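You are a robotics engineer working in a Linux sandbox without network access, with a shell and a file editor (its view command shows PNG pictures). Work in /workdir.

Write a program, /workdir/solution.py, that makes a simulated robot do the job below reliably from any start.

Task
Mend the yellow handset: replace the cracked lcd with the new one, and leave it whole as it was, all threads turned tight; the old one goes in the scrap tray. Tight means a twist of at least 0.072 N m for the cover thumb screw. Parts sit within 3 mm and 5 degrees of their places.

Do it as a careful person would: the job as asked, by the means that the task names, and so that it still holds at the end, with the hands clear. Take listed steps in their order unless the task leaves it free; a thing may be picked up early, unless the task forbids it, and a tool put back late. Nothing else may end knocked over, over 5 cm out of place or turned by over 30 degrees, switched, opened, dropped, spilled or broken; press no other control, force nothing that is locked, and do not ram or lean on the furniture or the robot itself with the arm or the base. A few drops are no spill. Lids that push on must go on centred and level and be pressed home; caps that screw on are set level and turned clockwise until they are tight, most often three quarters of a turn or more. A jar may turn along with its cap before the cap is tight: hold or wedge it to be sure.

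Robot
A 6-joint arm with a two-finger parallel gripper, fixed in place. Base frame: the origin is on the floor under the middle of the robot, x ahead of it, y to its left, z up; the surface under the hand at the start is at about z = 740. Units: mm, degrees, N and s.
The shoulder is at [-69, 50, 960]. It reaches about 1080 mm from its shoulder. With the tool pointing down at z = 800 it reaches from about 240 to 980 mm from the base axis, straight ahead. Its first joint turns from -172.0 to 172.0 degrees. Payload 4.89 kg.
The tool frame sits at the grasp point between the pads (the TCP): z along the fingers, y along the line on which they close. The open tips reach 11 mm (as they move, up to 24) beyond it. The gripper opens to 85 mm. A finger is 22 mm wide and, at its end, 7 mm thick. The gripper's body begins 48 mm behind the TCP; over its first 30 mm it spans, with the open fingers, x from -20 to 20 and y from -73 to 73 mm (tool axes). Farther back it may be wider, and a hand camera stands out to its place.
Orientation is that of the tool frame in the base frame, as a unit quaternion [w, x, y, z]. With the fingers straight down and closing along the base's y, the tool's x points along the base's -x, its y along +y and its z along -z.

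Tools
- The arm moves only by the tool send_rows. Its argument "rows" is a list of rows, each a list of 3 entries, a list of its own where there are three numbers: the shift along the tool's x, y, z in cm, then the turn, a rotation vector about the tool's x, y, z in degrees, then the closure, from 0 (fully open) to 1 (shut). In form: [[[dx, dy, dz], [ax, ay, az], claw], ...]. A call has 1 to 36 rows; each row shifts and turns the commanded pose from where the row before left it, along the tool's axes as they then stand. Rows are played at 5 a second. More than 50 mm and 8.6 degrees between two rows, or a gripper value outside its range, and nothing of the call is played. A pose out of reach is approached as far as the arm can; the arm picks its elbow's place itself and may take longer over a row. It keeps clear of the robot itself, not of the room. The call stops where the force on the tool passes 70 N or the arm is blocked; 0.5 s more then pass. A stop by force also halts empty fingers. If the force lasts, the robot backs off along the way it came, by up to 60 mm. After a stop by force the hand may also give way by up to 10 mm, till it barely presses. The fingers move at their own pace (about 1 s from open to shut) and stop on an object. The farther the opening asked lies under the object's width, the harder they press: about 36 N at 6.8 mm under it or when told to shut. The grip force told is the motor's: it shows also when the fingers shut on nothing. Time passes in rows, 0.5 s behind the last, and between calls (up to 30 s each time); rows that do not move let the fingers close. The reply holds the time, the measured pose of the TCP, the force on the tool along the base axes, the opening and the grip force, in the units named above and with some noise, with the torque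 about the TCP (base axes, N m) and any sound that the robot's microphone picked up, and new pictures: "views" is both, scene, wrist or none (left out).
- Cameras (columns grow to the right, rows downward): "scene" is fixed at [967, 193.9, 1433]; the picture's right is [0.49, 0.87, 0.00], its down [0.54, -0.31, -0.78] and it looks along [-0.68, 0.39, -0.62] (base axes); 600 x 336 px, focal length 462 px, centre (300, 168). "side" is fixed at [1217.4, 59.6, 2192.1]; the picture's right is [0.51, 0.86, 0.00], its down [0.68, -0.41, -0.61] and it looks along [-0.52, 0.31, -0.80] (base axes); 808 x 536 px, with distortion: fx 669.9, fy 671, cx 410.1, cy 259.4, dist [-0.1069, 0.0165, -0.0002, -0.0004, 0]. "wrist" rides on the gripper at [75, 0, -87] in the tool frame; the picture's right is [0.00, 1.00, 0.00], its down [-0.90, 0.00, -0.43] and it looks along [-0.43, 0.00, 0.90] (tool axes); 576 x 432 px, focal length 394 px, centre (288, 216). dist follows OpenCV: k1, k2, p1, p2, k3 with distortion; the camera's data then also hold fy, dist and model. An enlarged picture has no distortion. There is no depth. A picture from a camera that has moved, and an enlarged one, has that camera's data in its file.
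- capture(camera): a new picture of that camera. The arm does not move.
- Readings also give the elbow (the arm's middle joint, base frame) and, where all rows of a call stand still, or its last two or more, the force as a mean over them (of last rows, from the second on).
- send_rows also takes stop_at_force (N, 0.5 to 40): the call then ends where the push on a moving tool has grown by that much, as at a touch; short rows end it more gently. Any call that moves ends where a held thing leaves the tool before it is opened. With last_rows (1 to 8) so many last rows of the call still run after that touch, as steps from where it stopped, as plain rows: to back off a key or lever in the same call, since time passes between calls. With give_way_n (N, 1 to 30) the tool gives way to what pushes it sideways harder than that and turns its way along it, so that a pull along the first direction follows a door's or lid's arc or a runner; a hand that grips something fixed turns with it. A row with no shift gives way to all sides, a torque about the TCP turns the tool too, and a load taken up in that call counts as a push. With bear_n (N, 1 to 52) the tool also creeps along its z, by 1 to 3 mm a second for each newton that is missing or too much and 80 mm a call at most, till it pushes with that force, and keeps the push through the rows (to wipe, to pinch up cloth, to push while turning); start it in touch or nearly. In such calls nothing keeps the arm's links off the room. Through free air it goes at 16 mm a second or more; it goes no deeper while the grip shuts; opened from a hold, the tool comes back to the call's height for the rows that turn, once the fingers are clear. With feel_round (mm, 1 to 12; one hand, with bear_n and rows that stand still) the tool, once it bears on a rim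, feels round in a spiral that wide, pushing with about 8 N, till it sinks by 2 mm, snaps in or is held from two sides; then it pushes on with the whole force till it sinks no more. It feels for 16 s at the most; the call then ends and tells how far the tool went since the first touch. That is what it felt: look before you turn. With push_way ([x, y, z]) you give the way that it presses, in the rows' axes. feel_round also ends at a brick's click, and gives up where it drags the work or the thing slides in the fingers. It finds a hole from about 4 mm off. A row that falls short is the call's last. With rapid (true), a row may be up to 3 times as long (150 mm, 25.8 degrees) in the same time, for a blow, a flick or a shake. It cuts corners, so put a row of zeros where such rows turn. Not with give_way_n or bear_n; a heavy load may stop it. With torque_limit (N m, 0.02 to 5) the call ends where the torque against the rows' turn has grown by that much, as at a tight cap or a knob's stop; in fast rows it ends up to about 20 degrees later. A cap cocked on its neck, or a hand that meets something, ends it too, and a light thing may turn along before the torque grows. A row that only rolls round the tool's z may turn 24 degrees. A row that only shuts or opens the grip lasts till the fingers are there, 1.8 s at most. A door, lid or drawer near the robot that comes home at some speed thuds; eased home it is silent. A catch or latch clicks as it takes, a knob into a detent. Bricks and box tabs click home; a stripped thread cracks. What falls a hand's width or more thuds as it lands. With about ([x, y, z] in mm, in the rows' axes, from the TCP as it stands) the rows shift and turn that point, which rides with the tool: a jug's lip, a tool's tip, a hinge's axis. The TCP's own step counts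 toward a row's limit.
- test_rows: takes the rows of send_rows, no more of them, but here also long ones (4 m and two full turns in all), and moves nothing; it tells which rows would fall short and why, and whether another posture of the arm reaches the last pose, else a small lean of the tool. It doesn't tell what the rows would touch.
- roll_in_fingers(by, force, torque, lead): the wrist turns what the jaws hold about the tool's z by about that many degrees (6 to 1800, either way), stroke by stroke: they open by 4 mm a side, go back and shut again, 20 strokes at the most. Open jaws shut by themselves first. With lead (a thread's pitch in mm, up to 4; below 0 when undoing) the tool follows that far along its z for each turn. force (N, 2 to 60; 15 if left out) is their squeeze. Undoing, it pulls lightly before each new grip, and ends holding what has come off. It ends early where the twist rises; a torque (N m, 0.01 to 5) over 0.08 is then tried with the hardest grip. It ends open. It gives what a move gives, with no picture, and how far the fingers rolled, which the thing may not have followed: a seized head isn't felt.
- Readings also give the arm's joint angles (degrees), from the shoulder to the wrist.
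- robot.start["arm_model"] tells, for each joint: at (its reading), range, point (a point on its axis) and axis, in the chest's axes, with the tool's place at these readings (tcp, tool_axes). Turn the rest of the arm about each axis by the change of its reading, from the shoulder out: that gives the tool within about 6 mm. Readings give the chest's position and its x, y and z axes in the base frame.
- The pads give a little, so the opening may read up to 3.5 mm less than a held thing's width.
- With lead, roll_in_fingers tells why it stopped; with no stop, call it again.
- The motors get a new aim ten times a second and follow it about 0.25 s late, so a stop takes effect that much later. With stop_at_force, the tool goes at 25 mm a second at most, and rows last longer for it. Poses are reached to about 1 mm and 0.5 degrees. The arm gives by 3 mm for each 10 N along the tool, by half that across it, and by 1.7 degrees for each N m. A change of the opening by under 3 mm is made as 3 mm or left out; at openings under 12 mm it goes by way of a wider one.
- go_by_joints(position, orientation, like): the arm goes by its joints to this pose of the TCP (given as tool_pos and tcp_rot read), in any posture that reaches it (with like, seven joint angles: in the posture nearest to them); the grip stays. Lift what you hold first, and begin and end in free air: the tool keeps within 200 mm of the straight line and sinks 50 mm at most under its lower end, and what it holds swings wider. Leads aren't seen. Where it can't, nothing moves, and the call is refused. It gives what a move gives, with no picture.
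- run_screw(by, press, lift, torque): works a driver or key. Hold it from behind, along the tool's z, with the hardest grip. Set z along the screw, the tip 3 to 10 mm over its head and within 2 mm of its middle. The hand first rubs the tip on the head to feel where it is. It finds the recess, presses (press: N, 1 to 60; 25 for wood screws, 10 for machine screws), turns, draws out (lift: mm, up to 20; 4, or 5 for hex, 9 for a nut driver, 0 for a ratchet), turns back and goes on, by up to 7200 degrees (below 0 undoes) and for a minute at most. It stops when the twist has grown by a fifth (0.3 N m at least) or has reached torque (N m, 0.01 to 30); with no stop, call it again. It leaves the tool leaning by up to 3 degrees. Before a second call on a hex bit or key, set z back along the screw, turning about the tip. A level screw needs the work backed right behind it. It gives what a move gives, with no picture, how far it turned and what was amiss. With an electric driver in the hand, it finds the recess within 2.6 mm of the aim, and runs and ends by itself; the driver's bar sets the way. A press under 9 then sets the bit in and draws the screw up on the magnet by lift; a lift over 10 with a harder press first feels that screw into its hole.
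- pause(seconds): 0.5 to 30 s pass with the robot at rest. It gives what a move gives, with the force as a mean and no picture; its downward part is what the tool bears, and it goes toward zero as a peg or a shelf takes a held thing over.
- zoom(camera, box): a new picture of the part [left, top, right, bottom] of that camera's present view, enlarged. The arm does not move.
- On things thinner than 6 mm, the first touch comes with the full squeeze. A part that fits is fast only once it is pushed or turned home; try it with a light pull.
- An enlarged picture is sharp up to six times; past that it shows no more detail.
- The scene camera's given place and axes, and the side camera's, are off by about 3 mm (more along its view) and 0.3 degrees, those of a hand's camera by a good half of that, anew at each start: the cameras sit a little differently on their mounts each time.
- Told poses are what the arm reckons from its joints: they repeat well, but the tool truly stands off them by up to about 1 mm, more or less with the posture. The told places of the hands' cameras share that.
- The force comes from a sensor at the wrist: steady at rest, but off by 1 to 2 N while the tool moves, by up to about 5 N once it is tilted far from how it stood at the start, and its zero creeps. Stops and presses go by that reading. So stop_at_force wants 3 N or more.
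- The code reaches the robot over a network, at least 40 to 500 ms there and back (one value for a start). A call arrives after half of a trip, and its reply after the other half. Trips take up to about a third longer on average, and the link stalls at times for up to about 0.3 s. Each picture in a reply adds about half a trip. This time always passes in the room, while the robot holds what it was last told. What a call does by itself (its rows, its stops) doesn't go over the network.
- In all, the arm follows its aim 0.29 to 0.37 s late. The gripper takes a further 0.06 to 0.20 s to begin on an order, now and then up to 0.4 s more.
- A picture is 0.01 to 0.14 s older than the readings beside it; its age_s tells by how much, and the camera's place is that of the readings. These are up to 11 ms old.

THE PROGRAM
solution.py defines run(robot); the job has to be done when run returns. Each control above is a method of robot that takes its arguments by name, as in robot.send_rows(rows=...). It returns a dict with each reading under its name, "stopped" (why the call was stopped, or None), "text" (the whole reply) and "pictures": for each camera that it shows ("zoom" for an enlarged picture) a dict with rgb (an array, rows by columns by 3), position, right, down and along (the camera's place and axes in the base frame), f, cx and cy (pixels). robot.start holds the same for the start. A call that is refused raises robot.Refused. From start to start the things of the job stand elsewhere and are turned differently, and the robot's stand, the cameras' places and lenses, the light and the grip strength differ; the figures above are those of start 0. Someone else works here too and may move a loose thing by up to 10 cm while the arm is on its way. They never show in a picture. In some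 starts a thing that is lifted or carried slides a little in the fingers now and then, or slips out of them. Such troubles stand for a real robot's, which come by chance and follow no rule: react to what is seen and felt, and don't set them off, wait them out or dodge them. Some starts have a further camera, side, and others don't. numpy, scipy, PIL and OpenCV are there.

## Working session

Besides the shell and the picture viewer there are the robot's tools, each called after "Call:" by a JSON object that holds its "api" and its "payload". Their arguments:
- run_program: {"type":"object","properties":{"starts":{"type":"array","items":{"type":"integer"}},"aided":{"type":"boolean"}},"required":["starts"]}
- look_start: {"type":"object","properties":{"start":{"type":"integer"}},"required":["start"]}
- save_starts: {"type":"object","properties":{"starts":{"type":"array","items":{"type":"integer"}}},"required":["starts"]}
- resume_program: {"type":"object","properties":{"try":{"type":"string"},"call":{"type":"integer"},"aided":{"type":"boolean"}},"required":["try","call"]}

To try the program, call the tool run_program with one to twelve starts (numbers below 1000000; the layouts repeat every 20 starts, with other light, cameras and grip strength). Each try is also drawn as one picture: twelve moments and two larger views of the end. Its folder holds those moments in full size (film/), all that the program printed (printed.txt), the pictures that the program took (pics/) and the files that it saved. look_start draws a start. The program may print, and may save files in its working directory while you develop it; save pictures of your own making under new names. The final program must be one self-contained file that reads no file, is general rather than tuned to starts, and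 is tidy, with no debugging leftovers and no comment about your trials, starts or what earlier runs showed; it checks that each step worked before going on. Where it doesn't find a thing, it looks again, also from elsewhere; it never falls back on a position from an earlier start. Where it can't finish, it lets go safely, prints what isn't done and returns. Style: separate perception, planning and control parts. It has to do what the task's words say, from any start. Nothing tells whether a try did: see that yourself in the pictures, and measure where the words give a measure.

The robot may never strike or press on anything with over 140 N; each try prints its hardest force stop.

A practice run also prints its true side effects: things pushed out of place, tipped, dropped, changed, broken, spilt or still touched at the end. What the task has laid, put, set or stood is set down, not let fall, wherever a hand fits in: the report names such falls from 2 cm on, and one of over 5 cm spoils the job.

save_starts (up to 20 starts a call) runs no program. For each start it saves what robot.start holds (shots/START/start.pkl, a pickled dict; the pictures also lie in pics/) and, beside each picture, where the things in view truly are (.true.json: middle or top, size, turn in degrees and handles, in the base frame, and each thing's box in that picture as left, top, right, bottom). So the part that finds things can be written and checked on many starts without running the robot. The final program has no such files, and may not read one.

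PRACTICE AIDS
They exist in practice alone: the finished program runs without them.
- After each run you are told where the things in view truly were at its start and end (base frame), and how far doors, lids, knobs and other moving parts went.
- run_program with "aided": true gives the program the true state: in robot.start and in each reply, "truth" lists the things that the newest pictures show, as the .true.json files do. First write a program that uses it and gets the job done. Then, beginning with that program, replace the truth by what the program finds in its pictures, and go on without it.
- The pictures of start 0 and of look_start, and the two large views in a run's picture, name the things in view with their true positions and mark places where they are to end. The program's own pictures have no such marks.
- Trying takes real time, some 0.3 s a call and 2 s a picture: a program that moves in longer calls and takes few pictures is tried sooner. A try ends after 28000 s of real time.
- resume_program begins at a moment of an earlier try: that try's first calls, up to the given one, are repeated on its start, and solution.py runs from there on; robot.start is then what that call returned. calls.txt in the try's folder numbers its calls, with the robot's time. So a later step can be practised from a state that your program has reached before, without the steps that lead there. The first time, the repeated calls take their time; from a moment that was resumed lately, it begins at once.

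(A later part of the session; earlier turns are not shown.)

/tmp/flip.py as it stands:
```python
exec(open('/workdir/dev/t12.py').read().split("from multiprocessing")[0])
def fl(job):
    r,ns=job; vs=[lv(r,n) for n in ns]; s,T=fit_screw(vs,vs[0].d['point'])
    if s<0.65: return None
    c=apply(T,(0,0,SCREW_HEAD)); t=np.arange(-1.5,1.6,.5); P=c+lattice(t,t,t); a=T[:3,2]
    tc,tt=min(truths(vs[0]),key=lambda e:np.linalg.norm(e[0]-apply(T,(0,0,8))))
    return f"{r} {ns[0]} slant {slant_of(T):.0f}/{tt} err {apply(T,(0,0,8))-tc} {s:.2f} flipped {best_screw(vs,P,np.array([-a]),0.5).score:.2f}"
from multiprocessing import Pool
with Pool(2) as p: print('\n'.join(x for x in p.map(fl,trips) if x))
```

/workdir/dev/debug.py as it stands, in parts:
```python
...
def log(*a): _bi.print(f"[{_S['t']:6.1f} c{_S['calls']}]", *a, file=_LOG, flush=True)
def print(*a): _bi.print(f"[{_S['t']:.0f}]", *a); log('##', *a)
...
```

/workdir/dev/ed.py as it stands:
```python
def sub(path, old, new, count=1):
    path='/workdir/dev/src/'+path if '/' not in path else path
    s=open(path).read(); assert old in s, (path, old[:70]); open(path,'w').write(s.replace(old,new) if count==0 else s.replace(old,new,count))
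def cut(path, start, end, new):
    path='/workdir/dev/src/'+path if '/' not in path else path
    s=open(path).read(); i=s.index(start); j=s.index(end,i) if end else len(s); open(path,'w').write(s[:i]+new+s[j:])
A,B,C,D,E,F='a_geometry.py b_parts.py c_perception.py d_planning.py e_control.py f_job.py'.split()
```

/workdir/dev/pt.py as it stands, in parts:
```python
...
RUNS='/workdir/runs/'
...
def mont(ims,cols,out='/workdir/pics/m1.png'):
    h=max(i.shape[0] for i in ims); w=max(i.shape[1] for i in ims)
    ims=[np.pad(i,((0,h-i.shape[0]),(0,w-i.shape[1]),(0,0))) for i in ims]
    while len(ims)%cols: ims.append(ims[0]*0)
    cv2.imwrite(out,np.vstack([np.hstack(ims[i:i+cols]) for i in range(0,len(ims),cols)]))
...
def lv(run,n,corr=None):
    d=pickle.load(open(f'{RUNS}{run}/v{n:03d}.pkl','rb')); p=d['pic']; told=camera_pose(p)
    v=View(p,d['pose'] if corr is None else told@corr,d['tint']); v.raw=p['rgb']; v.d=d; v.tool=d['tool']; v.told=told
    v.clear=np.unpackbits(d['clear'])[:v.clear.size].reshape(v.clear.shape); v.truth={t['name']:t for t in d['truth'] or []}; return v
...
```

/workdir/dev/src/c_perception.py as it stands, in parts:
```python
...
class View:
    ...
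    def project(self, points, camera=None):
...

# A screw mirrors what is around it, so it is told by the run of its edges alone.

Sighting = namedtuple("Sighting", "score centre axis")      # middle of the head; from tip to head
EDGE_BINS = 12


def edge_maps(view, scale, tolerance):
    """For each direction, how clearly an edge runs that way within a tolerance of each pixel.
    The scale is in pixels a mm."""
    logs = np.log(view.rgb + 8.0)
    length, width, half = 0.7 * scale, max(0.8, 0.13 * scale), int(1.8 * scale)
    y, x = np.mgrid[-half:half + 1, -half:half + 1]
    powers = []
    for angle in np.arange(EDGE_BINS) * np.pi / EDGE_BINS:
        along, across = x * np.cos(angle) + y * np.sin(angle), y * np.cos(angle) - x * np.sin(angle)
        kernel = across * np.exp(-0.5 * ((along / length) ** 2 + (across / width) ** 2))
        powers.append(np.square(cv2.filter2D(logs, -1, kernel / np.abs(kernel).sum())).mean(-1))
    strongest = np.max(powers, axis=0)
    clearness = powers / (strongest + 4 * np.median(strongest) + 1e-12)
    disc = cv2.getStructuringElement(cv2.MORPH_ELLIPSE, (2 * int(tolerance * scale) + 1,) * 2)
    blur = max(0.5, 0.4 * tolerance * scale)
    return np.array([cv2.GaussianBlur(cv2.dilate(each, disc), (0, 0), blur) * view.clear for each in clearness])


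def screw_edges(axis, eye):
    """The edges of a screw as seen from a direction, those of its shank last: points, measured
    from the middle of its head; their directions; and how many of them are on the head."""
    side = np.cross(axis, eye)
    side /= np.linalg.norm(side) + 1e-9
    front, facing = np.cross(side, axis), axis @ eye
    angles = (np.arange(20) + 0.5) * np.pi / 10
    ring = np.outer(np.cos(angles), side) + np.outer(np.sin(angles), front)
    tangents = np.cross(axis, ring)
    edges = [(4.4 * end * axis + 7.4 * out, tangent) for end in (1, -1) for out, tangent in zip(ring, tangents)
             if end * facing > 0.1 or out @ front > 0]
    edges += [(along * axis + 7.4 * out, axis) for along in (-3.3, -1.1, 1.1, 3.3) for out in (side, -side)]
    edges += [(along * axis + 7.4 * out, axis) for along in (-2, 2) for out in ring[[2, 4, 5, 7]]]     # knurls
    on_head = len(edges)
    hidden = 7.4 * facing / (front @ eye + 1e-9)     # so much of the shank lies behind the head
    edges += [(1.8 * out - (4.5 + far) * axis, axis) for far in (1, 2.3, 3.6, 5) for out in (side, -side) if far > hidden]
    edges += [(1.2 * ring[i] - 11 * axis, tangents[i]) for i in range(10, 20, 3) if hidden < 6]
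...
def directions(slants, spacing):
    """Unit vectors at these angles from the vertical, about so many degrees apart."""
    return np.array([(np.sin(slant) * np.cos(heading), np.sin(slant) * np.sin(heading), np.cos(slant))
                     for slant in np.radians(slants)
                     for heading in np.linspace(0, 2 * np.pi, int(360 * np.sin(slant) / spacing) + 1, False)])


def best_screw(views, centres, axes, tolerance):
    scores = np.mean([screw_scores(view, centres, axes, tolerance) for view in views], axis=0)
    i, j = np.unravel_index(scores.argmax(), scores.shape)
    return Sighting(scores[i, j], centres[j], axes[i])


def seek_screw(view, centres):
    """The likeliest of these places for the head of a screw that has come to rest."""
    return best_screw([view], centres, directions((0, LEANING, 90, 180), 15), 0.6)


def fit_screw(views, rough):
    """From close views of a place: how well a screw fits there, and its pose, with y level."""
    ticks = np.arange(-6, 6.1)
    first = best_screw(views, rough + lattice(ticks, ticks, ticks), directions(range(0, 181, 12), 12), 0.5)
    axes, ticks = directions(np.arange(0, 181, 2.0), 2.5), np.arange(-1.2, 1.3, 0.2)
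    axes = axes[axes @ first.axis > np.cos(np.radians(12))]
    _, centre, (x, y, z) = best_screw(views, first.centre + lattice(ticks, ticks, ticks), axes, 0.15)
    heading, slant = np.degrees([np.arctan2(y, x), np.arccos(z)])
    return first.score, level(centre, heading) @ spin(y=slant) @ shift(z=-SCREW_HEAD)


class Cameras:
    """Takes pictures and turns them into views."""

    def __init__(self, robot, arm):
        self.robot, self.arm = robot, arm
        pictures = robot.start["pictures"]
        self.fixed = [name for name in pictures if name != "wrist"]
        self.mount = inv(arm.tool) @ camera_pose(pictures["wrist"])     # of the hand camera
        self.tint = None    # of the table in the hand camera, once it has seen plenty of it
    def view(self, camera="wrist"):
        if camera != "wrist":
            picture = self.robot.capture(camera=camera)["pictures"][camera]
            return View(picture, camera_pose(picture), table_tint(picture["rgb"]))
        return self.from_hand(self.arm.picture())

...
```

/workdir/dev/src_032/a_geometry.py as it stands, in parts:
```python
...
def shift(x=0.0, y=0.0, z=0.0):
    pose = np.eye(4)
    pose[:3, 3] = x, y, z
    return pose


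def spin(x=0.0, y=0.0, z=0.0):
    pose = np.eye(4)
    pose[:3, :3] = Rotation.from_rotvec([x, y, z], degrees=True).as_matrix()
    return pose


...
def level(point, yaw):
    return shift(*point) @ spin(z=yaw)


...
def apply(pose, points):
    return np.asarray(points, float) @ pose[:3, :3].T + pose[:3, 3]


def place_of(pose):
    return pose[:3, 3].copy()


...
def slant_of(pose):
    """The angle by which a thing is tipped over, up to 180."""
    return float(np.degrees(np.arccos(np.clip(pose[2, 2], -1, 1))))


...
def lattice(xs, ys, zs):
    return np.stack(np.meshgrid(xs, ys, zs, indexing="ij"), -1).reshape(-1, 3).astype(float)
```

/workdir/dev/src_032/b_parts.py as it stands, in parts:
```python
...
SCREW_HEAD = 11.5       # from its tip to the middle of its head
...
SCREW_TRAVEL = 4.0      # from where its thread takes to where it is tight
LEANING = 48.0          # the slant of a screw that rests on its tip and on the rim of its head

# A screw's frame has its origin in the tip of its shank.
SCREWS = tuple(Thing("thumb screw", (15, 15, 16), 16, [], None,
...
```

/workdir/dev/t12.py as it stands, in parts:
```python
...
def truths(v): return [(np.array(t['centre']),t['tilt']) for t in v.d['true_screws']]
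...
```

```bash
cd /workdir; cat dev/debug.py dev/resume.sh dev/sl.sh dev/lg.sh; time python /tmp/flip.py 032_start16
```

```text
# ---------------------------------------------------------------- development hooks
import pickle as _pk, builtins as _bi, traceback as _tb
np.set_printoptions(precision=2, suppress=True, linewidth=200)
_LOG = open('log.txt', 'w'); _S = {'n': 0, 't': 0, 'truth': {}, 'calls': 0, 'step': 0}
_ALL = (COVER, CHASSIS, BOARD, NEW_LCD, OLD_LCD, STAND, TRAY, SHORT_REST, LONG_REST, *SCREWS)
def log(*a): _bi.print(f"[{_S['t']:6.1f} c{_S['calls']}]", *a, file=_LOG, flush=True)
def print(*a): _bi.print(f"[{_S['t']:.0f}]", *a); log('##', *a)
def _show(T):
    r = turn_of(spin(z=-yaw_of(T)) @ (T if T[2, 2] > 0 else T @ DOWN)); return f"{place_of(T)} y{yaw_of(T):.2f} t{r[0]:.1f},{r[1]:.1f}"
class _Robot:
    def __init__(s, r): s.r = r; s.start = r.start; s.Refused = r.Refused
    def __getattr__(s, k):
        f = getattr(s.r, k)
        def g(**kw):
            if k == 'send_rows' and _S.get('light'): kw = dict(kw)
            rep = f(**kw); _S['calls'] += 1; _S['t'] = rep.get('t', _S['t']); _S['rep'] = rep
            if rep.get('truth') and k != 'zoom': _S['screws'] = [t for t in rep['truth'] if 'thumb screw' in t['name']]
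            if 'tool_pos' in rep:
                ex = [l for l in rep['text'].split('\n') if not l.startswith(('t:', 'tool_pos', 'tcp_rot', 'wrist_force', 'torque:', 'finger_', 'elbow', 'chest', 'joint', 'mean force'))]
                _S['line'] = f"    {k}{len(kw.get('rows', []))} { {a: b for a, b in kw.items() if a not in ('rows', 'push_way') and b} or ''} j6={rep['joint angles'][6]} F={rep['wrist_force']} Tz={rep['torque'][2]} gap={rep['finger_gap']} ff={rep['finger_force']} " + ' '.join(ex)
                if k != 'send_rows': log(_S.pop('line'))
            return rep
        return g
_follow = Arm.follow
def _f(self, poses, **o):
    r = None
    for i in range(0, len(poses), 36):
        try: r = _follow(self, poses[i:i + 36], **o)
        finally:
            last = poses[i:i + 36][-1]
            if 'views' not in o or self.reply['stopped']: log(f"p={place_of(self.tool).round(1)} e={(place_of(self.tool) - place_of(last)).round(1)} {wrap(yaw_of(self.tool) - yaw_of(last)):.1f}", _S.pop('line', ''))
        if r: break
    return r
Arm.follow = _f
_view = Cameras.view; _enl = Cameras.enlarged
Cameras.enlarged = lambda self, *a: _v(self, 'zoom', a)
def _v(self, camera='wrist', a=None):
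    v = _enl(self, *a) if a else _view(self, camera); _S['n'] += 1; rep = _S['rep']; pic = rep['pictures'][camera]; n = f"v{_S['n']:03d}"
    job = _S['job']; b = job.bench
    _pk.dump(dict(pic=pic, truth=rep.get('truth'), pose=v.pose, tint=v.tint, clear=np.packbits(v.clear), gap=self.arm.gap, tool=v.tool, mount=self.mount, point=a and a[1], screws=b and [b.poses[s] for s in SCREWS], known=dict(_S['truth']), true_screws=_S.get('screws'),
                  handset=b and b.handset, poses=b and {t.name: p for t, p in b.poses.items()}, load=job.load and (job.load.name, job.held)), open(n + '.pkl', 'wb'))
    for t in rep.get('truth') or []: _S['truth'][t['name']] = t
    v.name = n; log('  view', n, camera); return v
Cameras.view = _v
_NAMES = {'back cover': 'handset back cover', 'chassis': 'handset chassis', 'new LCD': 'new lcd', 'screw stand': 'screw stand', 'scrap tray': 'scrap tray', 'main board': 'main board', 'old LCD': 'cracked lcd'}
def _truth(thing):
    for k, t in _S['truth'].items():
        if _NAMES.get(thing.name, '?') in k: return f"truth {t.get('centre')} y{t.get('yaw')} t{t.get('tilt')}"
    return ''
_fit = fit
def fit(thing, guess, views, slack, *a, **k):
    f = _fit(thing, guess, views, slack, *a, **k)
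    log(f"      fit {thing.name} {[getattr(v,'name','') for v in views]} {_show(f.pose)} sup {f.support:.2f} seen {f.seen:.2f}"); return f
def _scr(p): return f"{apply(p, (0, 0, 8))} slant {slant_of(p):.0f} heading {yaw_of(p):.0f}"
def _trs(): return str([(t['centre'], t['tilt']) for t in _S.get('screws', [])])
_seek = seek_screw; _fits = fit_screw
def seek_screw(view, centres):
    f = _seek(view, centres); log(f"      seek {view.name} {f.score:.2f} {f.centre} {f.axis}"); return f
def fit_screw(views, rough):
    f = _fits(views, rough); log(f"      FITSCREW {[v.name for v in views]} {f[0]:.2f} {_scr(f[1])} truth {_trs()}"); return f
_turn = Bench.plan_turn
def _pt(self, screw, hole):
    r = _turn(self, screw, hole)
    log('  PLAN', r and f"pick lean {tilt_of(r[0] @ r[1].tool):.0f} place lean {tilt_of(r[2] @ r[1].tool):.0f} {_scr(r[2])}"); return r
Bench.plan_turn = _pt
def _wrap(cls, name):
    f = getattr(cls, name)
    def g(self, *a, **k):
        d = lambda x: x.name if isinstance(x, Thing) else _show(x) if isinstance(x, np.ndarray) and x.shape == (4, 4) else f"Grip({_show(x.tool)} w{x.width} o{x.opening})" if isinstance(x, Grip) else str([t.name for t in x]) if isinstance(x, list) and x and isinstance(x[0], Thing) else str(x)[:60]
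        log('>', name, *map(d, a)); r = f(self, *a, **k)
        if name == 'check_load': log('< held', _show(self.held @ DOWN))
        if name == 'measure_handset': log('< handset', _show(self.bench.handset), 'mount', place_of(self.cameras.mount))
        if r is not None: log('<', name, d(r), _truth(a[0]) if a and isinstance(a[0], Thing) else '')
        return r
    setattr(cls, name, g)
for _n in ('survey locate confirm pick check_load set_down let_go measure_handset lay_aside scrap_old_lcd put_in take_out_screw put_in_screw insert tighten make_safe '
           'feel_height feel_screw unscrew fetch_screw run_down lift_clear withdraw find_screw measure_screw retrieve pick_fallen stow_screw restore_loose_parts check_screw turn_over nudge_free').split():
    if hasattr(Repair, _n): _wrap(Repair, _n)
for _n in 'plan_grip plan_spot plan_scrap_place'.split(): _wrap(Bench, _n)
for _n in 'feel_in'.split(): _wrap(Arm, _n)
def _plain(x):
    if isinstance(x, Thing): return ('THING', _ALL.index(x))
    if type(x) is dict: return {_plain(k): _plain(v) for k, v in x.items()}
    if type(x) in (list, set): return type(x)(_plain(v) for v in x)
    return x
def _back(x):
    if type(x) is tuple and x and isinstance(x[0], str) and x[0] == 'THING': return _ALL[x[1]]
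    if type(x) is dict: return {_back(k): _back(v) for k, v in x.items()}
    if type(x) in (list, set): return type(x)(_back(v) for v in x)
    return x
def _own(o): return _plain({k: v for k, v in vars(o).items() if k != 'reply' and not isinstance(v, (_Robot, Arm, Kinematics, Cameras, Bench, View))})
def _save(job):
    _pk.dump(dict(S={k: _S[k] for k in ('calls', 'step', 't', 'n')}, job=_own(job), arm=_own(job.arm), kin=_own(job.kinematics), cam=_own(job.cameras), bench=job.bench and {k: v for k, v in _own(job.bench).items() if k != 'cells'}), open(f"state_c{_S['calls']}.pkl", 'wb'))
    log(f"=== STATE c{_S['calls']} step {_S['step']}")
_RESUME = None
_init = Repair.__init__
def _i(self, robot):
    _S['job'] = self
    if _RESUME: robot.start['pictures'] = {'wrist': dict(position=[0, 0, 0], right=[1, 0, 0], down=[0, 1, 0], along=[0, 0, 1])}
    _init(self, robot)
    if _RESUME:
        st = _pk.loads(_RESUME); _S.update(st['S']); _S['skip'] = _S['step']
        vars(self).update(_back(st['job'])); vars(self.arm).update(_back(st['arm'])); vars(self.kinematics).update(st['kin']); vars(self.cameras).update(st['cam'])
        self.bench = Bench(self.kinematics, st['bench']['handset']); vars(self.bench).update(_back(st['bench'])); _S['resafe'] = st.get('safe')
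Repair.__init__ = _i
_steps = Repair.steps
def _st(self):
    for i, (name, step) in enumerate(_steps(self)):
        if i < _S.get('skip', 0): continue
        _S['step'] = i
        if _S.pop('resafe', None): self.make_safe()
        _save(self); yield name, step
Repair.steps = _st
_safe = Repair.make_safe
def _ms(self):
    _save(self); st = _pk.load(open(f"state_c{_S['calls']}.pkl", 'rb')); st['safe'] = True; _pk.dump(st, open(f"state_c{_S['calls']}.pkl", 'wb')); return _safe(self)
Repair.make_safe = _ms
_run = run
def run(robot):
    try: _run(_Robot(robot))
    except Exception: log(_tb.format_exc()); raise
#!/bin/sh
# resume.sh RUN CALL [extra files]: build a debug solution that goes on from a saved state
cd /workdir; r=$1; c=$2; shift 2
python -c "
import base64,zlib
print('import base64 as _b, zlib as _z\n_RESUME = _z.decompress(_b.b64decode(%r))'%base64.b64encode(zlib.compress(open('runs/$r/state_c$c.pkl','rb').read())))" > /tmp/resume_state.py
sh dev/build.sh dev/debug.py /tmp/resume_state.py "$@"
#!/bin/sh
# sl.sh RUN : the screw-retrieval lines of a log
grep -E "INJECT|FITSCREW|PLAN|##|plan_plain|Traceback|Error|feel_in (True|False)" /workdir/runs/$1/log.txt | sed -e "s/\['v\([0-9]*\)', [^]]*\]/v\1/" -e 's/\.0\([],]\)/\1/g' -e 's/  */ /g' | cut -c1-170
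#!/bin/sh
# lg.sh run from_t to_t : log excerpt, duplicates and poor fits folded
awk -v a=$2 -v b=$3 '{t=substr($0,2,6)+0} t>=a && t<=b' /workdir/runs/$1/log.txt | sed -e 's/; the commanded pose.*//' -e 's/the force on the tool changed by as much as was asked/FORCE/' -e "s/'stop_at_force'/saf/" -e 's/send_rows/r/' -e 's/  */ /g' | awk '/ fit /{k=$0; sub(/ y-?[0-9].*/,"",k); n=split($0,w," "); if (w[n-2]+0<'${4:-0.5}') next; if (k==last) next; last=k} {print}' | cut -c1-190
032_start16 27 slant 178/180 err [0.36 0.43 0.7 ] 1.04 flipped 0.95
032_start16 38 slant 90/90 err [ 0.87  0.44 -0.38] 1.00 flipped 0.91
032_start16 49 slant 48/49 err [-0.03 -0.2   0.53] 0.94 flipped 0.84
032_start16 60 slant 0/0 err [0.8  0.72 0.15] 0.93 flipped 0.85
032_start16 73 slant 2/0 err [0.03 0.26 0.53] 0.94 flipped 0.88
032_start16 86 slant 96/90 err [-1.84  1.1   0.31] 0.90 flipped 0.79
032_start16 97 slant 48/49 err [ 0.23 -0.05  0.66] 0.88 flipped 0.86
032_start16 108 slant 0/0 err [0.09 0.54 0.25] 0.96 flipped 0.88
032_start16 121 slant 90/90 err [0.43 0.56 0.2 ] 0.95 flipped 0.91
032_start16 132 slant 48/49 err [ 0.43 -0.36  0.53] 0.91 flipped 0.90
032_start16 143 slant 2/0 err [0.71 0.46 0.43] 0.96 flipped 0.88
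032_start16 156 slant 2/0 err [ 0.85 -0.18 -0.18] 0.93 flipped 0.83
032_start16 167 slant 0/0 err [ 0.11 -0.05  0.23] 0.93 flipped 0.86
032_start16 180 slant 180/180 err [0.89 0.13 1.03] 1.03 flipped 0.95
032_start16 191 slant 90/90 err [ 0.33  0.46 -0.1 ] 0.99 flipped 0.94
032_start16 202 slant 48/49 err [ 0.24 -0.35  0.56] 0.91 flipped 0.87
032_start16 213 slant 0/0 err [ 0.27 -0.08 -0.11] 0.96 flipped 0.88
real	1m56.308s
user	3m36.509s
sys	0m2.907s
```

```bash
cd /workdir; cat > dev/t13.py <<'E'
# accuracy of the screw matcher on close views: t13.py [patch.py] [X=..] RUNS
exec(open('/workdir/dev/t12.py').read().split("from multiprocessing")[0])
cv2.setNumThreads(1)
def fl(job):
    r,ns=job; vs=[lv(r,n) for n in ns]; p=vs[0].d['point']
    tc,tt=min(truths(vs[0]),key=lambda e:np.linalg.norm(e[0]-p))
    if np.linalg.norm(tc-p)>9 and not globals().get('NEG'): return None
    s,T=fit_screw(vs,p); e=apply(T,(0,0,8))-tc
    return r[:3],ns[0],round(slant_of(T)),tt,e,round(float(s),2),np.linalg.norm(tc-p)<=9
from multiprocessing import Pool
with Pool(2) as p: R=[x for x in p.map(fl,trips,1) if x]
N=[x for x in R if not x[6]]; R=[x for x in R if x[6]]
for r in sorted({x[0] for x in R}):
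    E=np.array([x[4] for x in R if x[0]==r]); m=np.median(E,0)
    print(r,len(E),'bias',m,'rms',np.sqrt(((E-m)**2).mean(0)),'slant rms',np.sqrt(np.mean([(x[2]-x[3])**2 for x in R if x[0]==r])).round(1),'min score',min(x[5] for x in R if x[0]==r))
    for x in R:
        if x[0]==r and (np.linalg.norm(x[4]-m)>1.0 or abs(x[2]-x[3])>4): print('   ',x[:6])
if N: print('neg',sorted([(x[5],x[0],x[1]) for x in N],reverse=True)[:6])
E
cat > /tmp/pb.py <<'E'
C=2.0; SG=0.7
def edge_maps(view, scale, tolerance):
    logs = np.log(view.rgb + 8.0)
    length, width, half = 0.7 * scale, max(0.8, 0.13 * scale), int(1.8 * scale)
    y, x = np.mgrid[-half:half + 1, -half:half + 1]
    powers = []
    for angle in np.arange(EDGE_BINS) * np.pi / EDGE_BINS:
        along, across = x * np.cos(angle) + y * np.sin(angle), y * np.cos(angle) - x * np.sin(angle)
        kernel = across * np.exp(-0.5 * ((along / length) ** 2 + (across / width) ** 2))
        powers.append(np.square(cv2.filter2D(logs, -1, kernel / np.abs(kernel).sum())).mean(-1))
    strongest = np.max(powers, axis=0)
    around = C * cv2.GaussianBlur(strongest, (0, 0), SG * scale)
    clearness = powers / (np.maximum(strongest, around) + 4 * np.median(strongest) + 1e-12)
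    disc = cv2.getStructuringElement(cv2.MORPH_ELLIPSE, (2 * int(tolerance * scale) + 1,) * 2)
    blur = max(0.5, 0.4 * tolerance * scale)
    return np.array([cv2.GaussianBlur(cv2.dilate(each, disc), (0, 0), blur) * view.clear for each in clearness])
E
time python dev/t13.py 029_start43 030_start16 032_start16; time python dev/t13.py /tmp/pb.py 029_start43 030_start16 032_start16
```

```text
029 2 bias [-0.14 -0.07  0.14] rms [0.16 0.04 0.22] slant rms 1.4 min score 0.9
030 1 bias [ 0.48  0.13 -0.18] rms [0. 0. 0.] slant rms 0.0 min score 0.94
032 17 bias [0.33 0.26 0.31] rms [0.61 0.4  0.35] slant rms 1.8 min score 0.88
    ('032', 86, 96, 90, array([-1.84,  1.1 ,  0.31]), 0.9)
029 2 bias [-0.14  0.03  0.04] rms [0.16 0.14 0.12] slant rms 1.4 min score 0.78
030 1 bias [ 0.48  0.13 -0.18] rms [0. 0. 0.] slant rms 0.0 min score 0.72
032 17 bias [0.27 0.33 0.33] rms [0.31 0.35 0.45] slant rms 2.3 min score 0.71
    ('032', 86, 90, 90, array([ 0.23,  0.53, -0.65]), 0.72)
real	1m36.621s
user	3m8.168s
sys	0m1.949s

real	1m32.743s
user	3m1.102s
sys	0m1.789s
```

```bash
cd /workdir; python - <<'E'
exec(open('/workdir/dev/ed.py').read())
sub(C,'''    """For each direction, how clearly an edge runs that way within a tolerance of each pixel.
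    The scale is in pixels a mm."""''','''    """For each direction, how clearly a sharp edge runs that way within a tolerance of each
    pixel. The scale is in pixels a mm."""''')
sub(C,'''    clearness = powers / (strongest + 4 * np.median(strongest) + 1e-12)
''','''    around = 2 * cv2.GaussianBlur(strongest, (0, 0), length)    # outweighs the soft edge of a shadow
    clearness = powers / (np.maximum(strongest, around) + 4 * np.median(strongest) + 1e-12)
''')
sub(C,'''    i, j = np.unravel_index(scores.argmax(), scores.shape)
    return Sighting(''','''    propped = np.abs(np.degrees(np.arccos(axes[:, 2:])) - RESTING).min(1) > 6
    scores[propped] -= 0.04
    i, j = np.unravel_index(scores.argmax(), scores.shape)
    return Sighting(''')
sub(C,"directions((0, LEANING, 90, 180), 15)","directions(RESTING, 15)")
sub(B,'''the rim of its head
''','''the rim of its head
RESTING = (0, LEANING, 90, 180)     # the slants at which a screw lies on level ground
''')
E
time python dev/t12.py 029_start43 030_start16 032_start16
```

```text
tiles 107 0.8s each
  hits [(0.57, '030', 80), (0.65, '032', 119), (0.71, '030', 147), (0.71, '032', 154), (0.71, '032', 189), (0.72, '029', 76), (0.72, '030', 56)] median 0.75
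  miss []
  neg  [(0.67, '030', 24), (0.54, '030', 33), (0.53, '030', 44), (0.49, '030', 86), (0.48, '030', 209), (0.48, '030', 131), (0.47, '030', 36)]
triples 28 11.3s each
  hits [(0.68, '030', 149), (0.68, '032', 86), (0.71, '032', 38), (0.73, '032', 97), (0.76, '032', 202), (0.77, '032', 132), (0.78, '029', 78)] median 0.785
  miss [(0.68, '032', 121), (0.68, '032', 191)]
  neg  [(0.28, '030', 26), (0.27, '030', 213), (0.25, '030', 196), (0.25, '030', 60), (0.24, '030', 68), (0.23, '030', 137), (0.22, '030', 227)]
real	3m21.561s
user	5m53.287s
sys	0m5.632s
```

```bash
cd /workdir; python - <<'E'
exec(open('/workdir/dev/ed.py').read())
sub(C,'''    ticks = np.arange(-6, 6.1)
    first = best_screw(views, rough + lattice(ticks, ticks, ticks), directions(range(0, 181, 12), 12), 0.5)
''','''    slants, ticks = np.interp(np.arange(0, 3.1, 0.2), range(4), RESTING), np.arange(-6, 6.1)
    first = best_screw(views, rough + lattice(ticks, ticks, ticks), directions(slants, 12), 0.5)
''')
E
time python dev/t13.py 029_start43 030_start16 032_start16;  sed -i 's/if s<0.65/if s<0.5/' /tmp/flip.py; python /tmp/flip.py 032_start16
```

```text
029 2 bias [-0.14  0.03  0.04] rms [0.16 0.14 0.12] slant rms 1.4 min score 0.78
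030 1 bias [ 0.48  0.13 -0.18] rms [0. 0. 0.] slant rms 0.0 min score 0.83
032 17 bias [0.27 0.33 0.33] rms [1.19 1.36 0.44] slant rms 2.3 min score 0.72
    ('032', 86, 90, 90, array([ 0.23,  0.53, -0.65]), 0.73)
    ('032', 121, 92, 90, array([-4.46,  5.76,  0.32]), 0.72)
032_start16 27 slant 180/180 err [0.3  0.33 0.9 ] 0.94 flipped 0.88
032_start16 38 slant 90/90 err [ 0.87  0.44 -0.38] 0.84 flipped 0.74
032_start16 49 slant 48/49 err [-0.03 -0.2   0.53] 0.78 flipped 0.66
032_start16 60 slant 4/0 err [0.55 0.72 0.56] 0.78 flipped 0.76
032_start16 73 slant 4/0 err [-0.3   0.39  0.54] 0.79 flipped 0.76
032_start16 86 slant 90/90 err [ 0.23  0.53 -0.65] 0.73 flipped 0.73
032_start16 97 slant 48/49 err [ 0.03 -0.05  0.86] 0.73 flipped 0.69
032_start16 108 slant 0/0 err [0.09 0.54 0.25] 0.86 flipped 0.80
032_start16 121 slant 92/90 err [-4.46  5.76  0.32] 0.72 flipped 0.79
032_start16 132 slant 48/49 err [ 0.43 -0.36  0.33] 0.77 flipped 0.75
032_start16 143 slant 4/0 err [0.15 0.46 0.64] 0.83 flipped 0.77
032_start16 156 slant 4/0 err [ 0.58 -0.   -0.18] 0.79 flipped 0.68
032_start16 167 slant 4/0 err [ 0.06 -0.05  0.24] 0.81 flipped 0.77
032_start16 180 slant 180/180 err [0.89 0.13 0.83] 0.88 flipped 0.89
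032_start16 191 slant 90/90 err [ 0.53  0.46 -0.3 ] 0.77 flipped 0.76
032_start16 202 slant 48/49 err [ 0.38 -0.28  0.56] 0.76 flipped 0.73
032_start16 213 slant 0/0 err [ 0.27 -0.08  0.09] 0.83 flipped 0.78
real	1m29.894s
user	2m53.011s
sys	0m2.116s
```

```bash
cd /workdir; cat > /tmp/sh.py <<'E'
exec(open('/workdir/dev/pt.py').read())
import re
L=open(RUNS+'032_start16/log.txt').read()
trips={int(re.findall(r'v(\d+)',m)[0]):[int(x) for x in re.findall(r'v(\d+)',m)] for m in re.findall(r'FITSCREW \[([^\]]*)\]',L)}
ims=[]
for k in (86,121,191,180,60):
    for n in trips[k]:
        v=lv('032_start16',n); im=v.raw[:,:,::-1]; h,w=im.shape[:2]; im=im[h//6:-h//6,w//6:-w//6]
        ims.append(cv2.resize((255*(im/255.)**0.7).astype('u1'),(260,260),interpolation=cv2.INTER_AREA))
print(v.raw.shape)
mont([ims[3*j+i] for i in range(3) for j in range(5)],5)
E
python /tmp/sh.py
```

```text
(432, 576, 3)
```

View /workdir/pics/m1.png

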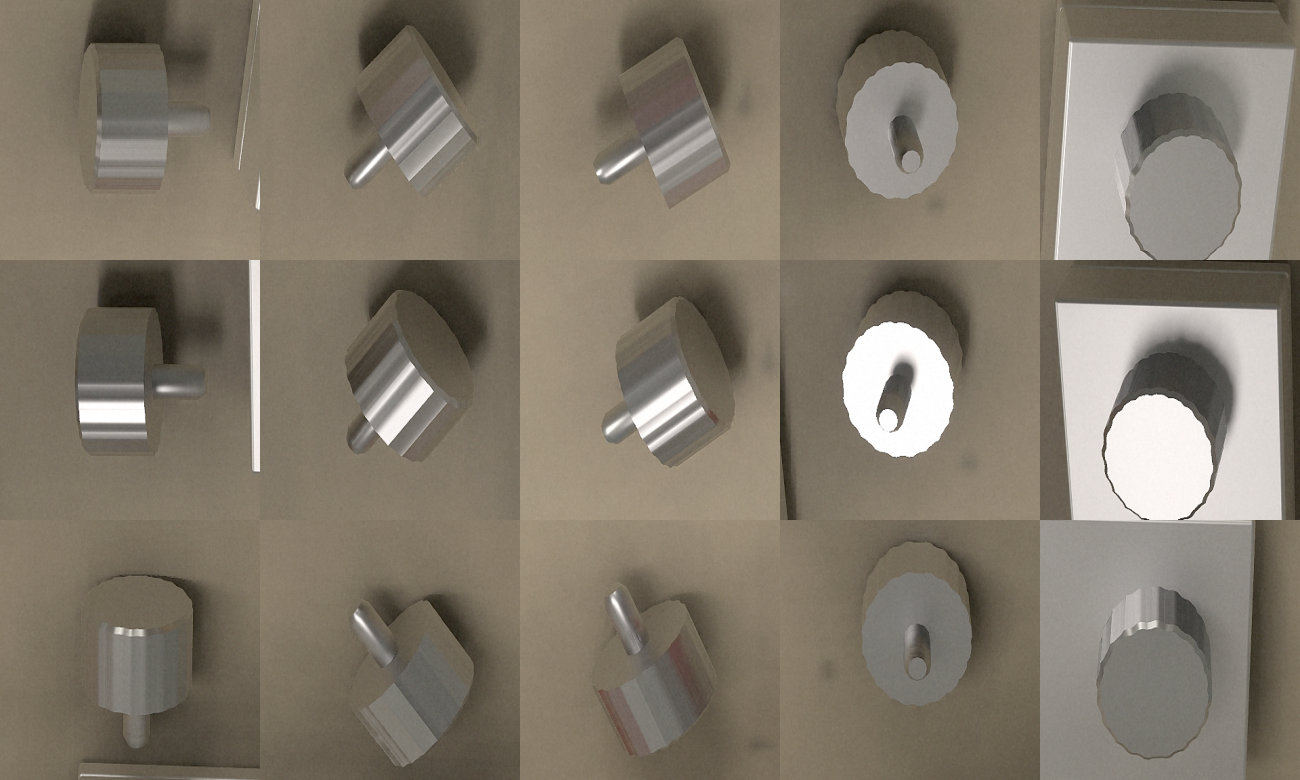

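```bash
cd /workdir; python - <<'E'
exec(open('/workdir/dev/ed.py').read())
s=open(C).read(); a=s.index('# A screw mirrors what is around it'); b=s.index('class Cameras:')
new='''# A screw mirrors what is around it, so it is told by the run of its edges alone.

Sighting = namedtuple("Sighting", "score centre axis")      # of a screw's head
EDGE_BINS = 12


def edge_maps(view, scale, tolerance, sharpness):
    """For each direction, how clearly an edge runs that way within a tolerance of each pixel.
    The scale is in pixels a mm. A sharpness over 1 marks soft edges down, such as a shadow's."""
    logs = np.log(view.rgb + 8.0)
    length, width, half = 0.7 * scale, max(0.8, 0.13 * scale), int(1.8 * scale)
    y, x = np.mgrid[-half:half + 1, -half:half + 1]
    powers = []
    for angle in np.arange(EDGE_BINS) * np.pi / EDGE_BINS:
        along, across = x * np.cos(angle) + y * np.sin(angle), y * np.cos(angle) - x * np.sin(angle)
        kernel = across * np.exp(-0.5 * ((along / length) ** 2 + (across / width) ** 2))
        powers.append(np.square(cv2.filter2D(logs, -1, kernel / np.abs(kernel).sum())).mean(-1))
    strongest = np.max(powers, axis=0)
    around = sharpness * cv2.GaussianBlur(strongest, (0, 0), length)
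    clearness = powers / (np.maximum(strongest, around) + 4 * np.median(strongest) + 1e-12)
    disc = cv2.getStructuringElement(cv2.MORPH_ELLIPSE, (2 * int(tolerance * scale) + 1,) * 2)
    blur = max(0.5, 0.4 * tolerance * scale)
    return np.array([cv2.GaussianBlur(cv2.dilate(each, disc), (0, 0), blur) * view.clear for each in clearness])


def head_edges(axis, side, eye):
    """Points on the edges of a screw's head that an eye sees, each with the way its edge runs."""
    front = np.cross(side, axis)
    angles = (np.arange(20) + 0.5) * np.pi / 10
    ring = np.outer(np.cos(angles), side) + np.outer(np.sin(angles), front)
    rims = [(4.4 * end * axis + 7.4 * out, tangent) for out, tangent in zip(ring, np.cross(axis, ring))
            for end in (1, -1) if end * axis @ eye > 0.1 or out @ front > 0]
    flanks = [(along * axis + 7.4 * out, axis) for along in (-3.3, -1.1, 1.1, 3.3) for out in (side, -side)]
    knurls = [(along * axis + 7.4 * out, axis) for along in (-2, 2) for out in ring[[2, 4, 5, 7]]]
    return rims + flanks + knurls


def shank_edges(axis, side, eye):
    """The same for as much of its shank as the head does not hide."""
    hidden = 7.4 * axis @ eye / (np.cross(side, axis) @ eye + 1e-9)
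    return [(across * side - (4.5 + far) * axis, axis)
            for far in (1, 2, 3, 4, 5) if far > hidden for across in (-1.8, -0.9, 0.9, 1.8)]


def edge_scores(view, edges, centres, axes, tolerance, sharpness):
    """How clearly a narrow view shows such edges, from 0 to 1, for each axis at each centre."""
    middle = centres.mean(0)
    eye = place_of(view.pose) - middle
    distance = np.linalg.norm(eye)
    maps = edge_maps(view, view.focal[0] / distance, tolerance, sharpness)
    pixels = view.project(centres) - view.project(middle)
    limits = np.array(view.clear.shape[::-1]) - 1
    scores = np.full((len(axes), len(centres)), 0.4)
    for axis, row in zip(axes, scores):
        side = np.cross(axis, eye)
        samples = np.array(edges(axis, side / (np.linalg.norm(side) + 1e-9), eye / distance))
        if len(samples):
            at = view.project(middle + samples[:, 0])
            runs = view.project(middle + samples.sum(1)) - at
            lengths = np.linalg.norm(runs, axis=1)
            bins = np.round(np.arctan2(runs[:, 1], runs[:, 0]) / np.pi * EDGE_BINS).astype(int) % EDGE_BINS
            x, y = np.moveaxis((pixels[:, None] + at).round().astype(int).clip(0, limits), -1, 0)
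            row[:] = maps[bins, y, x] @ lengths / lengths.sum()
    return scores


def directions(slants, spacing):
    """Unit vectors at these angles from the vertical, about so many degrees apart."""
    return np.array([(np.sin(slant) * np.cos(heading), np.sin(slant) * np.sin(heading), np.cos(slant))
                     for slant in np.radians(slants)
                     for heading in np.linspace(0, 2 * np.pi, int(360 * np.sin(slant) / spacing) + 1, False)])


def best_head(views, centres, axes, tolerance):
    scores = np.mean([edge_scores(view, head_edges, centres, axes, tolerance, 2) for view in views], axis=0)
    i, j = np.unravel_index(scores.argmax(), scores.shape)
    return Sighting(scores[i, j], centres[j], axes[i])


def seek_screw(view, centres):
    """The likeliest of these places for the head of a screw that has come to rest."""
    return best_head([view], centres, directions((0, LEANING, 90), 15), 0.6)


def fit_screw(views, rough):
    """From close views of a place: how well a screw fits there, and its pose, with y level."""
    ticks = np.arange(-6, 6.1)
    first = best_head(views, rough + lattice(ticks, ticks, ticks), directions(range(0, 91, 10), 10), 0.5)
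    axes, ticks = directions(np.arange(0, 105, 2.0), 2.5), np.arange(-1.2, 1.3, 0.2)
    axes = axes[axes @ first.axis > np.cos(np.radians(12))]
    _, centre, axis = best_head(views, first.centre + lattice(ticks, ticks, ticks), axes, 0.15)
    ways = np.array([axis, -axis])
    shanks = sum(edge_scores(view, shank_edges, centre[None], ways, 0.3, 1) for view in views)
    x, y, z = ways[shanks.argmax()]
    heading, slant = np.degrees([np.arctan2(y, x), np.arccos(z)])
    return first.score, level(centre, heading) @ spin(y=slant) @ shift(z=-SCREW_HEAD)


'''
open(C,'w').write(s[:a]+new+s[b:])
sub(B,'''RESTING = (0, LEANING, 90, 180)     # the slants at which a screw lies on level ground
''','')
E
cat > /tmp/flip.py <<'E'
exec(open('/workdir/dev/t12.py').read().split("from multiprocessing")[0])
cv2.setNumThreads(1)
def fl(job):
    r,ns=job; vs=[lv(r,n) for n in ns]; s,T=fit_screw(vs,vs[0].d['point'])
    c=apply(T,(0,0,SCREW_HEAD)); a=T[:3,2]
    tc,tt=min(truths(vs[0]),key=lambda e:np.linalg.norm(e[0]-apply(T,(0,0,8))))
    if np.linalg.norm(tc-vs[0].d['point'])>12: return f"{r} {ns[0]} neg {s:.2f}"
    sh=np.array([edge_scores(v,shank_edges,c[None],np.array([a,-a]),0.3,1)[:,0] for v in vs])
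    return f"{r} {ns[0]} slant {slant_of(T):.0f}/{tt} err {apply(T,(0,0,8))-tc} {s:.2f} shank {sh[:,0]} vs {sh[:,1]}"
from multiprocessing import Pool
with Pool(2) as p: print('\n'.join(x for x in p.map(fl,trips,1) if x))
E
time python /tmp/flip.py 029_start43 030_start16 032_start16; python dev/t12.py "SKIP='triples'" 029_start43 030_start16 032_start16
```

```text
tiles 107 1.1s each
  hits [(0.57, '030', 80), (0.65, '032', 119), (0.71, '030', 147), (0.71, '032', 154), (0.71, '032', 189), (0.72, '029', 76), (0.72, '030', 56)] median 0.75
  miss []
  neg  [(0.67, '030', 24), (0.54, '030', 33), (0.53, '030', 44), (0.49, '030', 86), (0.48, '030', 209), (0.48, '030', 131), (0.47, '030', 36)]Traceback (most recent call last):
  File "<stdin>", line 2, in <module>
FileNotFoundError: [Errno 2] No such file or directory: 'c_perception.py'
multiprocessing.pool.RemoteTraceback: 
"""
Traceback (most recent call last):
  File "/tmp/flip.py", line 8, in fl
    sh=np.array([edge_scores(v,shank_edges,c[None],np.array([a,-a]),0.3,1)[:,0] for v in vs])
                 ^^^^^^^^^^^
NameError: name 'edge_scores' is not defined. Did you mean: 'edge_misses'?
"""

The above exception was the direct cause of the following exception:

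Traceback (most recent call last):
  File "/tmp/flip.py", line 11, in <module>
    with Pool(2) as p: print('\n'.join(x for x in p.map(fl,trips,1) if x))
                                                  ~~~~~^^^^^^^^^^^^
NameError: name 'edge_scores' is not defined

real	2m49.656s
user	5m29.756s
sys	0m3.666s
```

```bash
cd /workdir; cat dev/ed.py; cat > /tmp/new.txt <<'E'
# A screw mirrors what is around it, so it is told by the run of its edges alone.

Sighting = namedtuple("Sighting", "score centre axis")      # of a screw's head
EDGE_BINS = 12


def edge_maps(view, scale, tolerance, sharpness):
    """For each direction, how clearly an edge runs that way within a tolerance of each pixel.
    The scale is in pixels a mm. A sharpness over 1 marks soft edges down, such as a shadow's."""
    logs = np.log(view.rgb + 8.0)
    length, width, half = 0.7 * scale, max(0.8, 0.13 * scale), int(1.8 * scale)
    y, x = np.mgrid[-half:half + 1, -half:half + 1]
    powers = []
    for angle in np.arange(EDGE_BINS) * np.pi / EDGE_BINS:
        along, across = x * np.cos(angle) + y * np.sin(angle), y * np.cos(angle) - x * np.sin(angle)
        kernel = across * np.exp(-0.5 * ((along / length) ** 2 + (across / width) ** 2))
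        powers.append(np.square(cv2.filter2D(logs, -1, kernel / np.abs(kernel).sum())).mean(-1))
    strongest = np.max(powers, axis=0)
    around = sharpness * cv2.GaussianBlur(strongest, (0, 0), length)
    clearness = powers / (np.maximum(strongest, around) + 4 * np.median(strongest) + 1e-12)
    disc = cv2.getStructuringElement(cv2.MORPH_ELLIPSE, (2 * int(tolerance * scale) + 1,) * 2)
    blur = max(0.5, 0.4 * tolerance * scale)
    return np.array([cv2.GaussianBlur(cv2.dilate(each, disc), (0, 0), blur) * view.clear for each in clearness])


def head_edges(axis, side, eye):
    """Points on the edges of a screw's head that an eye sees, each with the way its edge runs."""
    front = np.cross(side, axis)
    angles = (np.arange(20) + 0.5) * np.pi / 10
    ring = np.outer(np.cos(angles), side) + np.outer(np.sin(angles), front)
    rims = [(4.4 * end * axis + 7.4 * out, tangent) for out, tangent in zip(ring, np.cross(axis, ring))
            for end in (1, -1) if end * axis @ eye > 0.1 or out @ front > 0]
    flanks = [(along * axis + 7.4 * out, axis) for along in (-3.3, -1.1, 1.1, 3.3) for out in (side, -side)]
    knurls = [(along * axis + 7.4 * out, axis) for along in (-2, 2) for out in ring[[2, 4, 5, 7]]]
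    return rims + flanks + knurls


def shank_edges(axis, side, eye):
    """The same for as much of its shank as the head does not hide."""
    hidden = 7.4 * axis @ eye / (np.cross(side, axis) @ eye + 1e-9)
    return [(across * side - (4.5 + far) * axis, axis)
            for far in (1, 2, 3, 4, 5) if far > hidden for across in (-1.8, -0.9, 0.9, 1.8)]


def edge_scores(view, edges, centres, axes, tolerance, sharpness):
    """How clearly a narrow view shows such edges, from 0 to 1, for each axis at each centre."""
    middle = centres.mean(0)
    eye = place_of(view.pose) - middle
    distance = np.linalg.norm(eye)
    maps = edge_maps(view, view.focal[0] / distance, tolerance, sharpness)
    pixels = view.project(centres) - view.project(middle)
    limits = np.array(view.clear.shape[::-1]) - 1
    scores = np.full((len(axes), len(centres)), 0.4)
    for axis, row in zip(axes, scores):
        side = np.cross(axis, eye)
        samples = np.array(edges(axis, side / (np.linalg.norm(side) + 1e-9), eye / distance))
        if len(samples):
            at = view.project(middle + samples[:, 0])
            runs = view.project(middle + samples.sum(1)) - at
            lengths = np.linalg.norm(runs, axis=1)
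            bins = np.round(np.arctan2(runs[:, 1], runs[:, 0]) / np.pi * EDGE_BINS).astype(int) % EDGE_BINS
            x, y = np.moveaxis((pixels[:, None] + at).round().astype(int).clip(0, limits), -1, 0)
            row[:] = maps[bins, y, x] @ lengths / lengths.sum()
    return scores


def directions(slants, spacing):
    """Unit vectors at these angles from the vertical, about so many degrees apart."""
    return np.array([(np.sin(slant) * np.cos(heading), np.sin(slant) * np.sin(heading), np.cos(slant))
                     for slant in np.radians(slants)
                     for heading in np.linspace(0, 2 * np.pi, int(360 * np.sin(slant) / spacing) + 1, False)])


def best_head(views, centres, axes, tolerance):
    scores = np.mean([edge_scores(view, head_edges, centres, axes, tolerance, 2) for view in views], axis=0)
    i, j = np.unravel_index(scores.argmax(), scores.shape)
    return Sighting(scores[i, j], centres[j], axes[i])


def seek_screw(view, centres):
    """The likeliest of these places for the head of a screw that has come to rest."""
    return best_head([view], centres, directions((0, LEANING, 90), 15), 0.6)


def fit_screw(views, rough):
    """From close views of a place: how well a screw fits there, and its pose, with y level."""
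    ticks = np.arange(-6, 6.1)
    first = best_head(views, rough + lattice(ticks, ticks, ticks), directions(range(0, 91, 10), 10), 0.5)
    axes, ticks = directions(np.arange(0, 105, 2.0), 2.5), np.arange(-1.2, 1.3, 0.2)
    axes = axes[axes @ first.axis > np.cos(np.radians(12))]
    _, centre, axis = best_head(views, first.centre + lattice(ticks, ticks, ticks), axes, 0.15)
    ways = np.array([axis, -axis])
    shanks = sum(edge_scores(view, shank_edges, centre[None], ways, 0.3, 1) for view in views)
    x, y, z = ways[shanks.argmax()]
    heading, slant = np.degrees([np.arctan2(y, x), np.arccos(z)])
    return first.score, level(centre, heading) @ spin(y=slant) @ shift(z=-SCREW_HEAD)


E
python - <<'E'
exec(open('/workdir/dev/ed.py').read())
P='/workdir/dev/src/'+C
s=open(P).read(); a=s.index('# A screw mirrors what is around it'); b=s.index('class Cameras:')
open(P,'w').write(s[:a]+open('/tmp/new.txt').read()+s[b:])
sub(B,'''RESTING = (0, LEANING, 90, 180)     # the slants at which a screw lies on level ground
''','')
E
time python /tmp/flip.py 029_start43 030_start16 032_start16 && python dev/t12.py "SKIP='triples'" 029_start43 030_start16 032_start16
```

```text
def sub(path, old, new, count=1):
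    path='/workdir/dev/src/'+path if '/' not in path else path
    s=open(path).read(); assert old in s, (path, old[:70]); open(path,'w').write(s.replace(old,new) if count==0 else s.replace(old,new,count))
def cut(path, start, end, new):
    path='/workdir/dev/src/'+path if '/' not in path else path
    s=open(path).read(); i=s.index(start); j=s.index(end,i) if end else len(s); open(path,'w').write(s[:i]+new+s[j:])
A,B,C,D,E,F='a_geometry.py b_parts.py c_perception.py d_planning.py e_control.py f_job.py'.split()
029_start43 78 slant 0/0 err [ 0.02 -0.11 -0.08] 0.78 shank [0.4 0.4 0.4] vs [0.06 0.21 0.06]
029_start43 88 slant 2/0 err [-0.29  0.17  0.16] 0.81 shank [0.4 0.4 0.4] vs [0.1  0.15 0.09]
030_start16 26 neg 0.49
030_start16 60 neg 0.36
030_start16 68 neg 0.37
030_start16 92 neg 0.46
030_start16 137 neg 0.46
030_start16 149 slant 90/90 err [ 0.48  0.13 -0.18] 0.77 shank [0.68 0.58 0.7 ] vs [0.1  0.17 0.16]
030_start16 196 neg 0.51
030_start16 213 neg 0.49
030_start16 227 neg 0.44
032_start16 27 slant 180/180 err [0.3  0.33 0.7 ] 0.87 shank [0.62 0.6  0.75] vs [0.4 0.4 0.4]
032_start16 38 slant 90/90 err [ 1.07  0.44 -0.78] 0.79 shank [0.6  0.71 0.75] vs [0.11 0.26 0.15]
032_start16 49 slant 48/49 err [-0.03 -0.2   0.53] 0.74 shank [0.69 0.38 0.61] vs [0.07 0.08 0.16]
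032_start16 60 slant 2/0 err [1.06 0.62 0.16] 0.78 shank [0.4 0.4 0.4] vs [0.1  0.01 0.1 ]
032_start16 73 slant 4/0 err [-0.3   0.39  0.54] 0.79 shank [0.4 0.4 0.4] vs [0.11 0.01 0.1 ]
032_start16 86 slant 90/90 err [ 0.23  0.53 -0.65] 0.77 shank [0.8  0.71 0.7 ] vs [0.19 0.12 0.05]
032_start16 97 slant 48/49 err [ 0.03 -0.05  1.06] 0.72 shank [0.4  0.68 0.4 ] vs [0.12 0.05 0.11]
032_start16 108 slant 0/0 err [0.09 0.54 0.25] 0.86 shank [0.4 0.4 0.4] vs [0.13 0.02 0.11]
032_start16 121 slant 88/90 err [0.27 0.6  0.08] 0.78 shank [0.5  0.73 0.67] vs [0.4  0.05 0.16]
032_start16 132 slant 48/49 err [ 0.43 -0.36  0.53] 0.81 shank [0.4  0.4  0.78] vs [0.13 0.19 0.27]
032_start16 143 slant 4/0 err [0.15 0.46 0.64] 0.83 shank [0.4 0.4 0.4] vs [0.11 0.01 0.16]
032_start16 156 slant 4/0 err [ 0.58 -0.   -0.18] 0.79 shank [0.4 0.4 0.4] vs [0.07 0.01 0.08]
032_start16 167 slant 4/0 err [ 0.06 -0.05  0.24] 0.81 shank [0.4 0.4 0.4] vs [0.1  0.01 0.08]
032_start16 180 slant 178/180 err [0.83 0.03 0.83] 0.83 shank [0.72 0.6  0.66] vs [0.4 0.4 0.4]
032_start16 191 slant 90/90 err [ 0.53  0.46 -0.3 ] 0.77 shank [0.62 0.82 0.69] vs [0.3  0.22 0.13]
032_start16 202 slant 46/49 err [ 0.05 -0.25  0.67] 0.82 shank [0.4  0.4  0.61] vs [0.11 0.21 0.23]
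032_start16 213 slant 0/0 err [ 0.27 -0.08  0.09] 0.83 shank [0.4 0.4 0.4] vs [0.11 0.02 0.11]
tiles 107 0.8s each
  hits [(0.57, '030', 80), (0.67, '032', 119), (0.69, '030', 147), (0.69, '032', 36), (0.71, '032', 154), (0.72, '029', 76), (0.72, '030', 56)] median 0.745
  miss []
  neg  [(0.64, '030', 24), (0.59, '030', 66), (0.58, '030', 194), (0.55, '030', 135), (0.54, '030', 211), (0.53, '030', 58), (0.53, '030', 36)]
real	2m43.342s
user	5m9.910s
sys	0m7.974s
```

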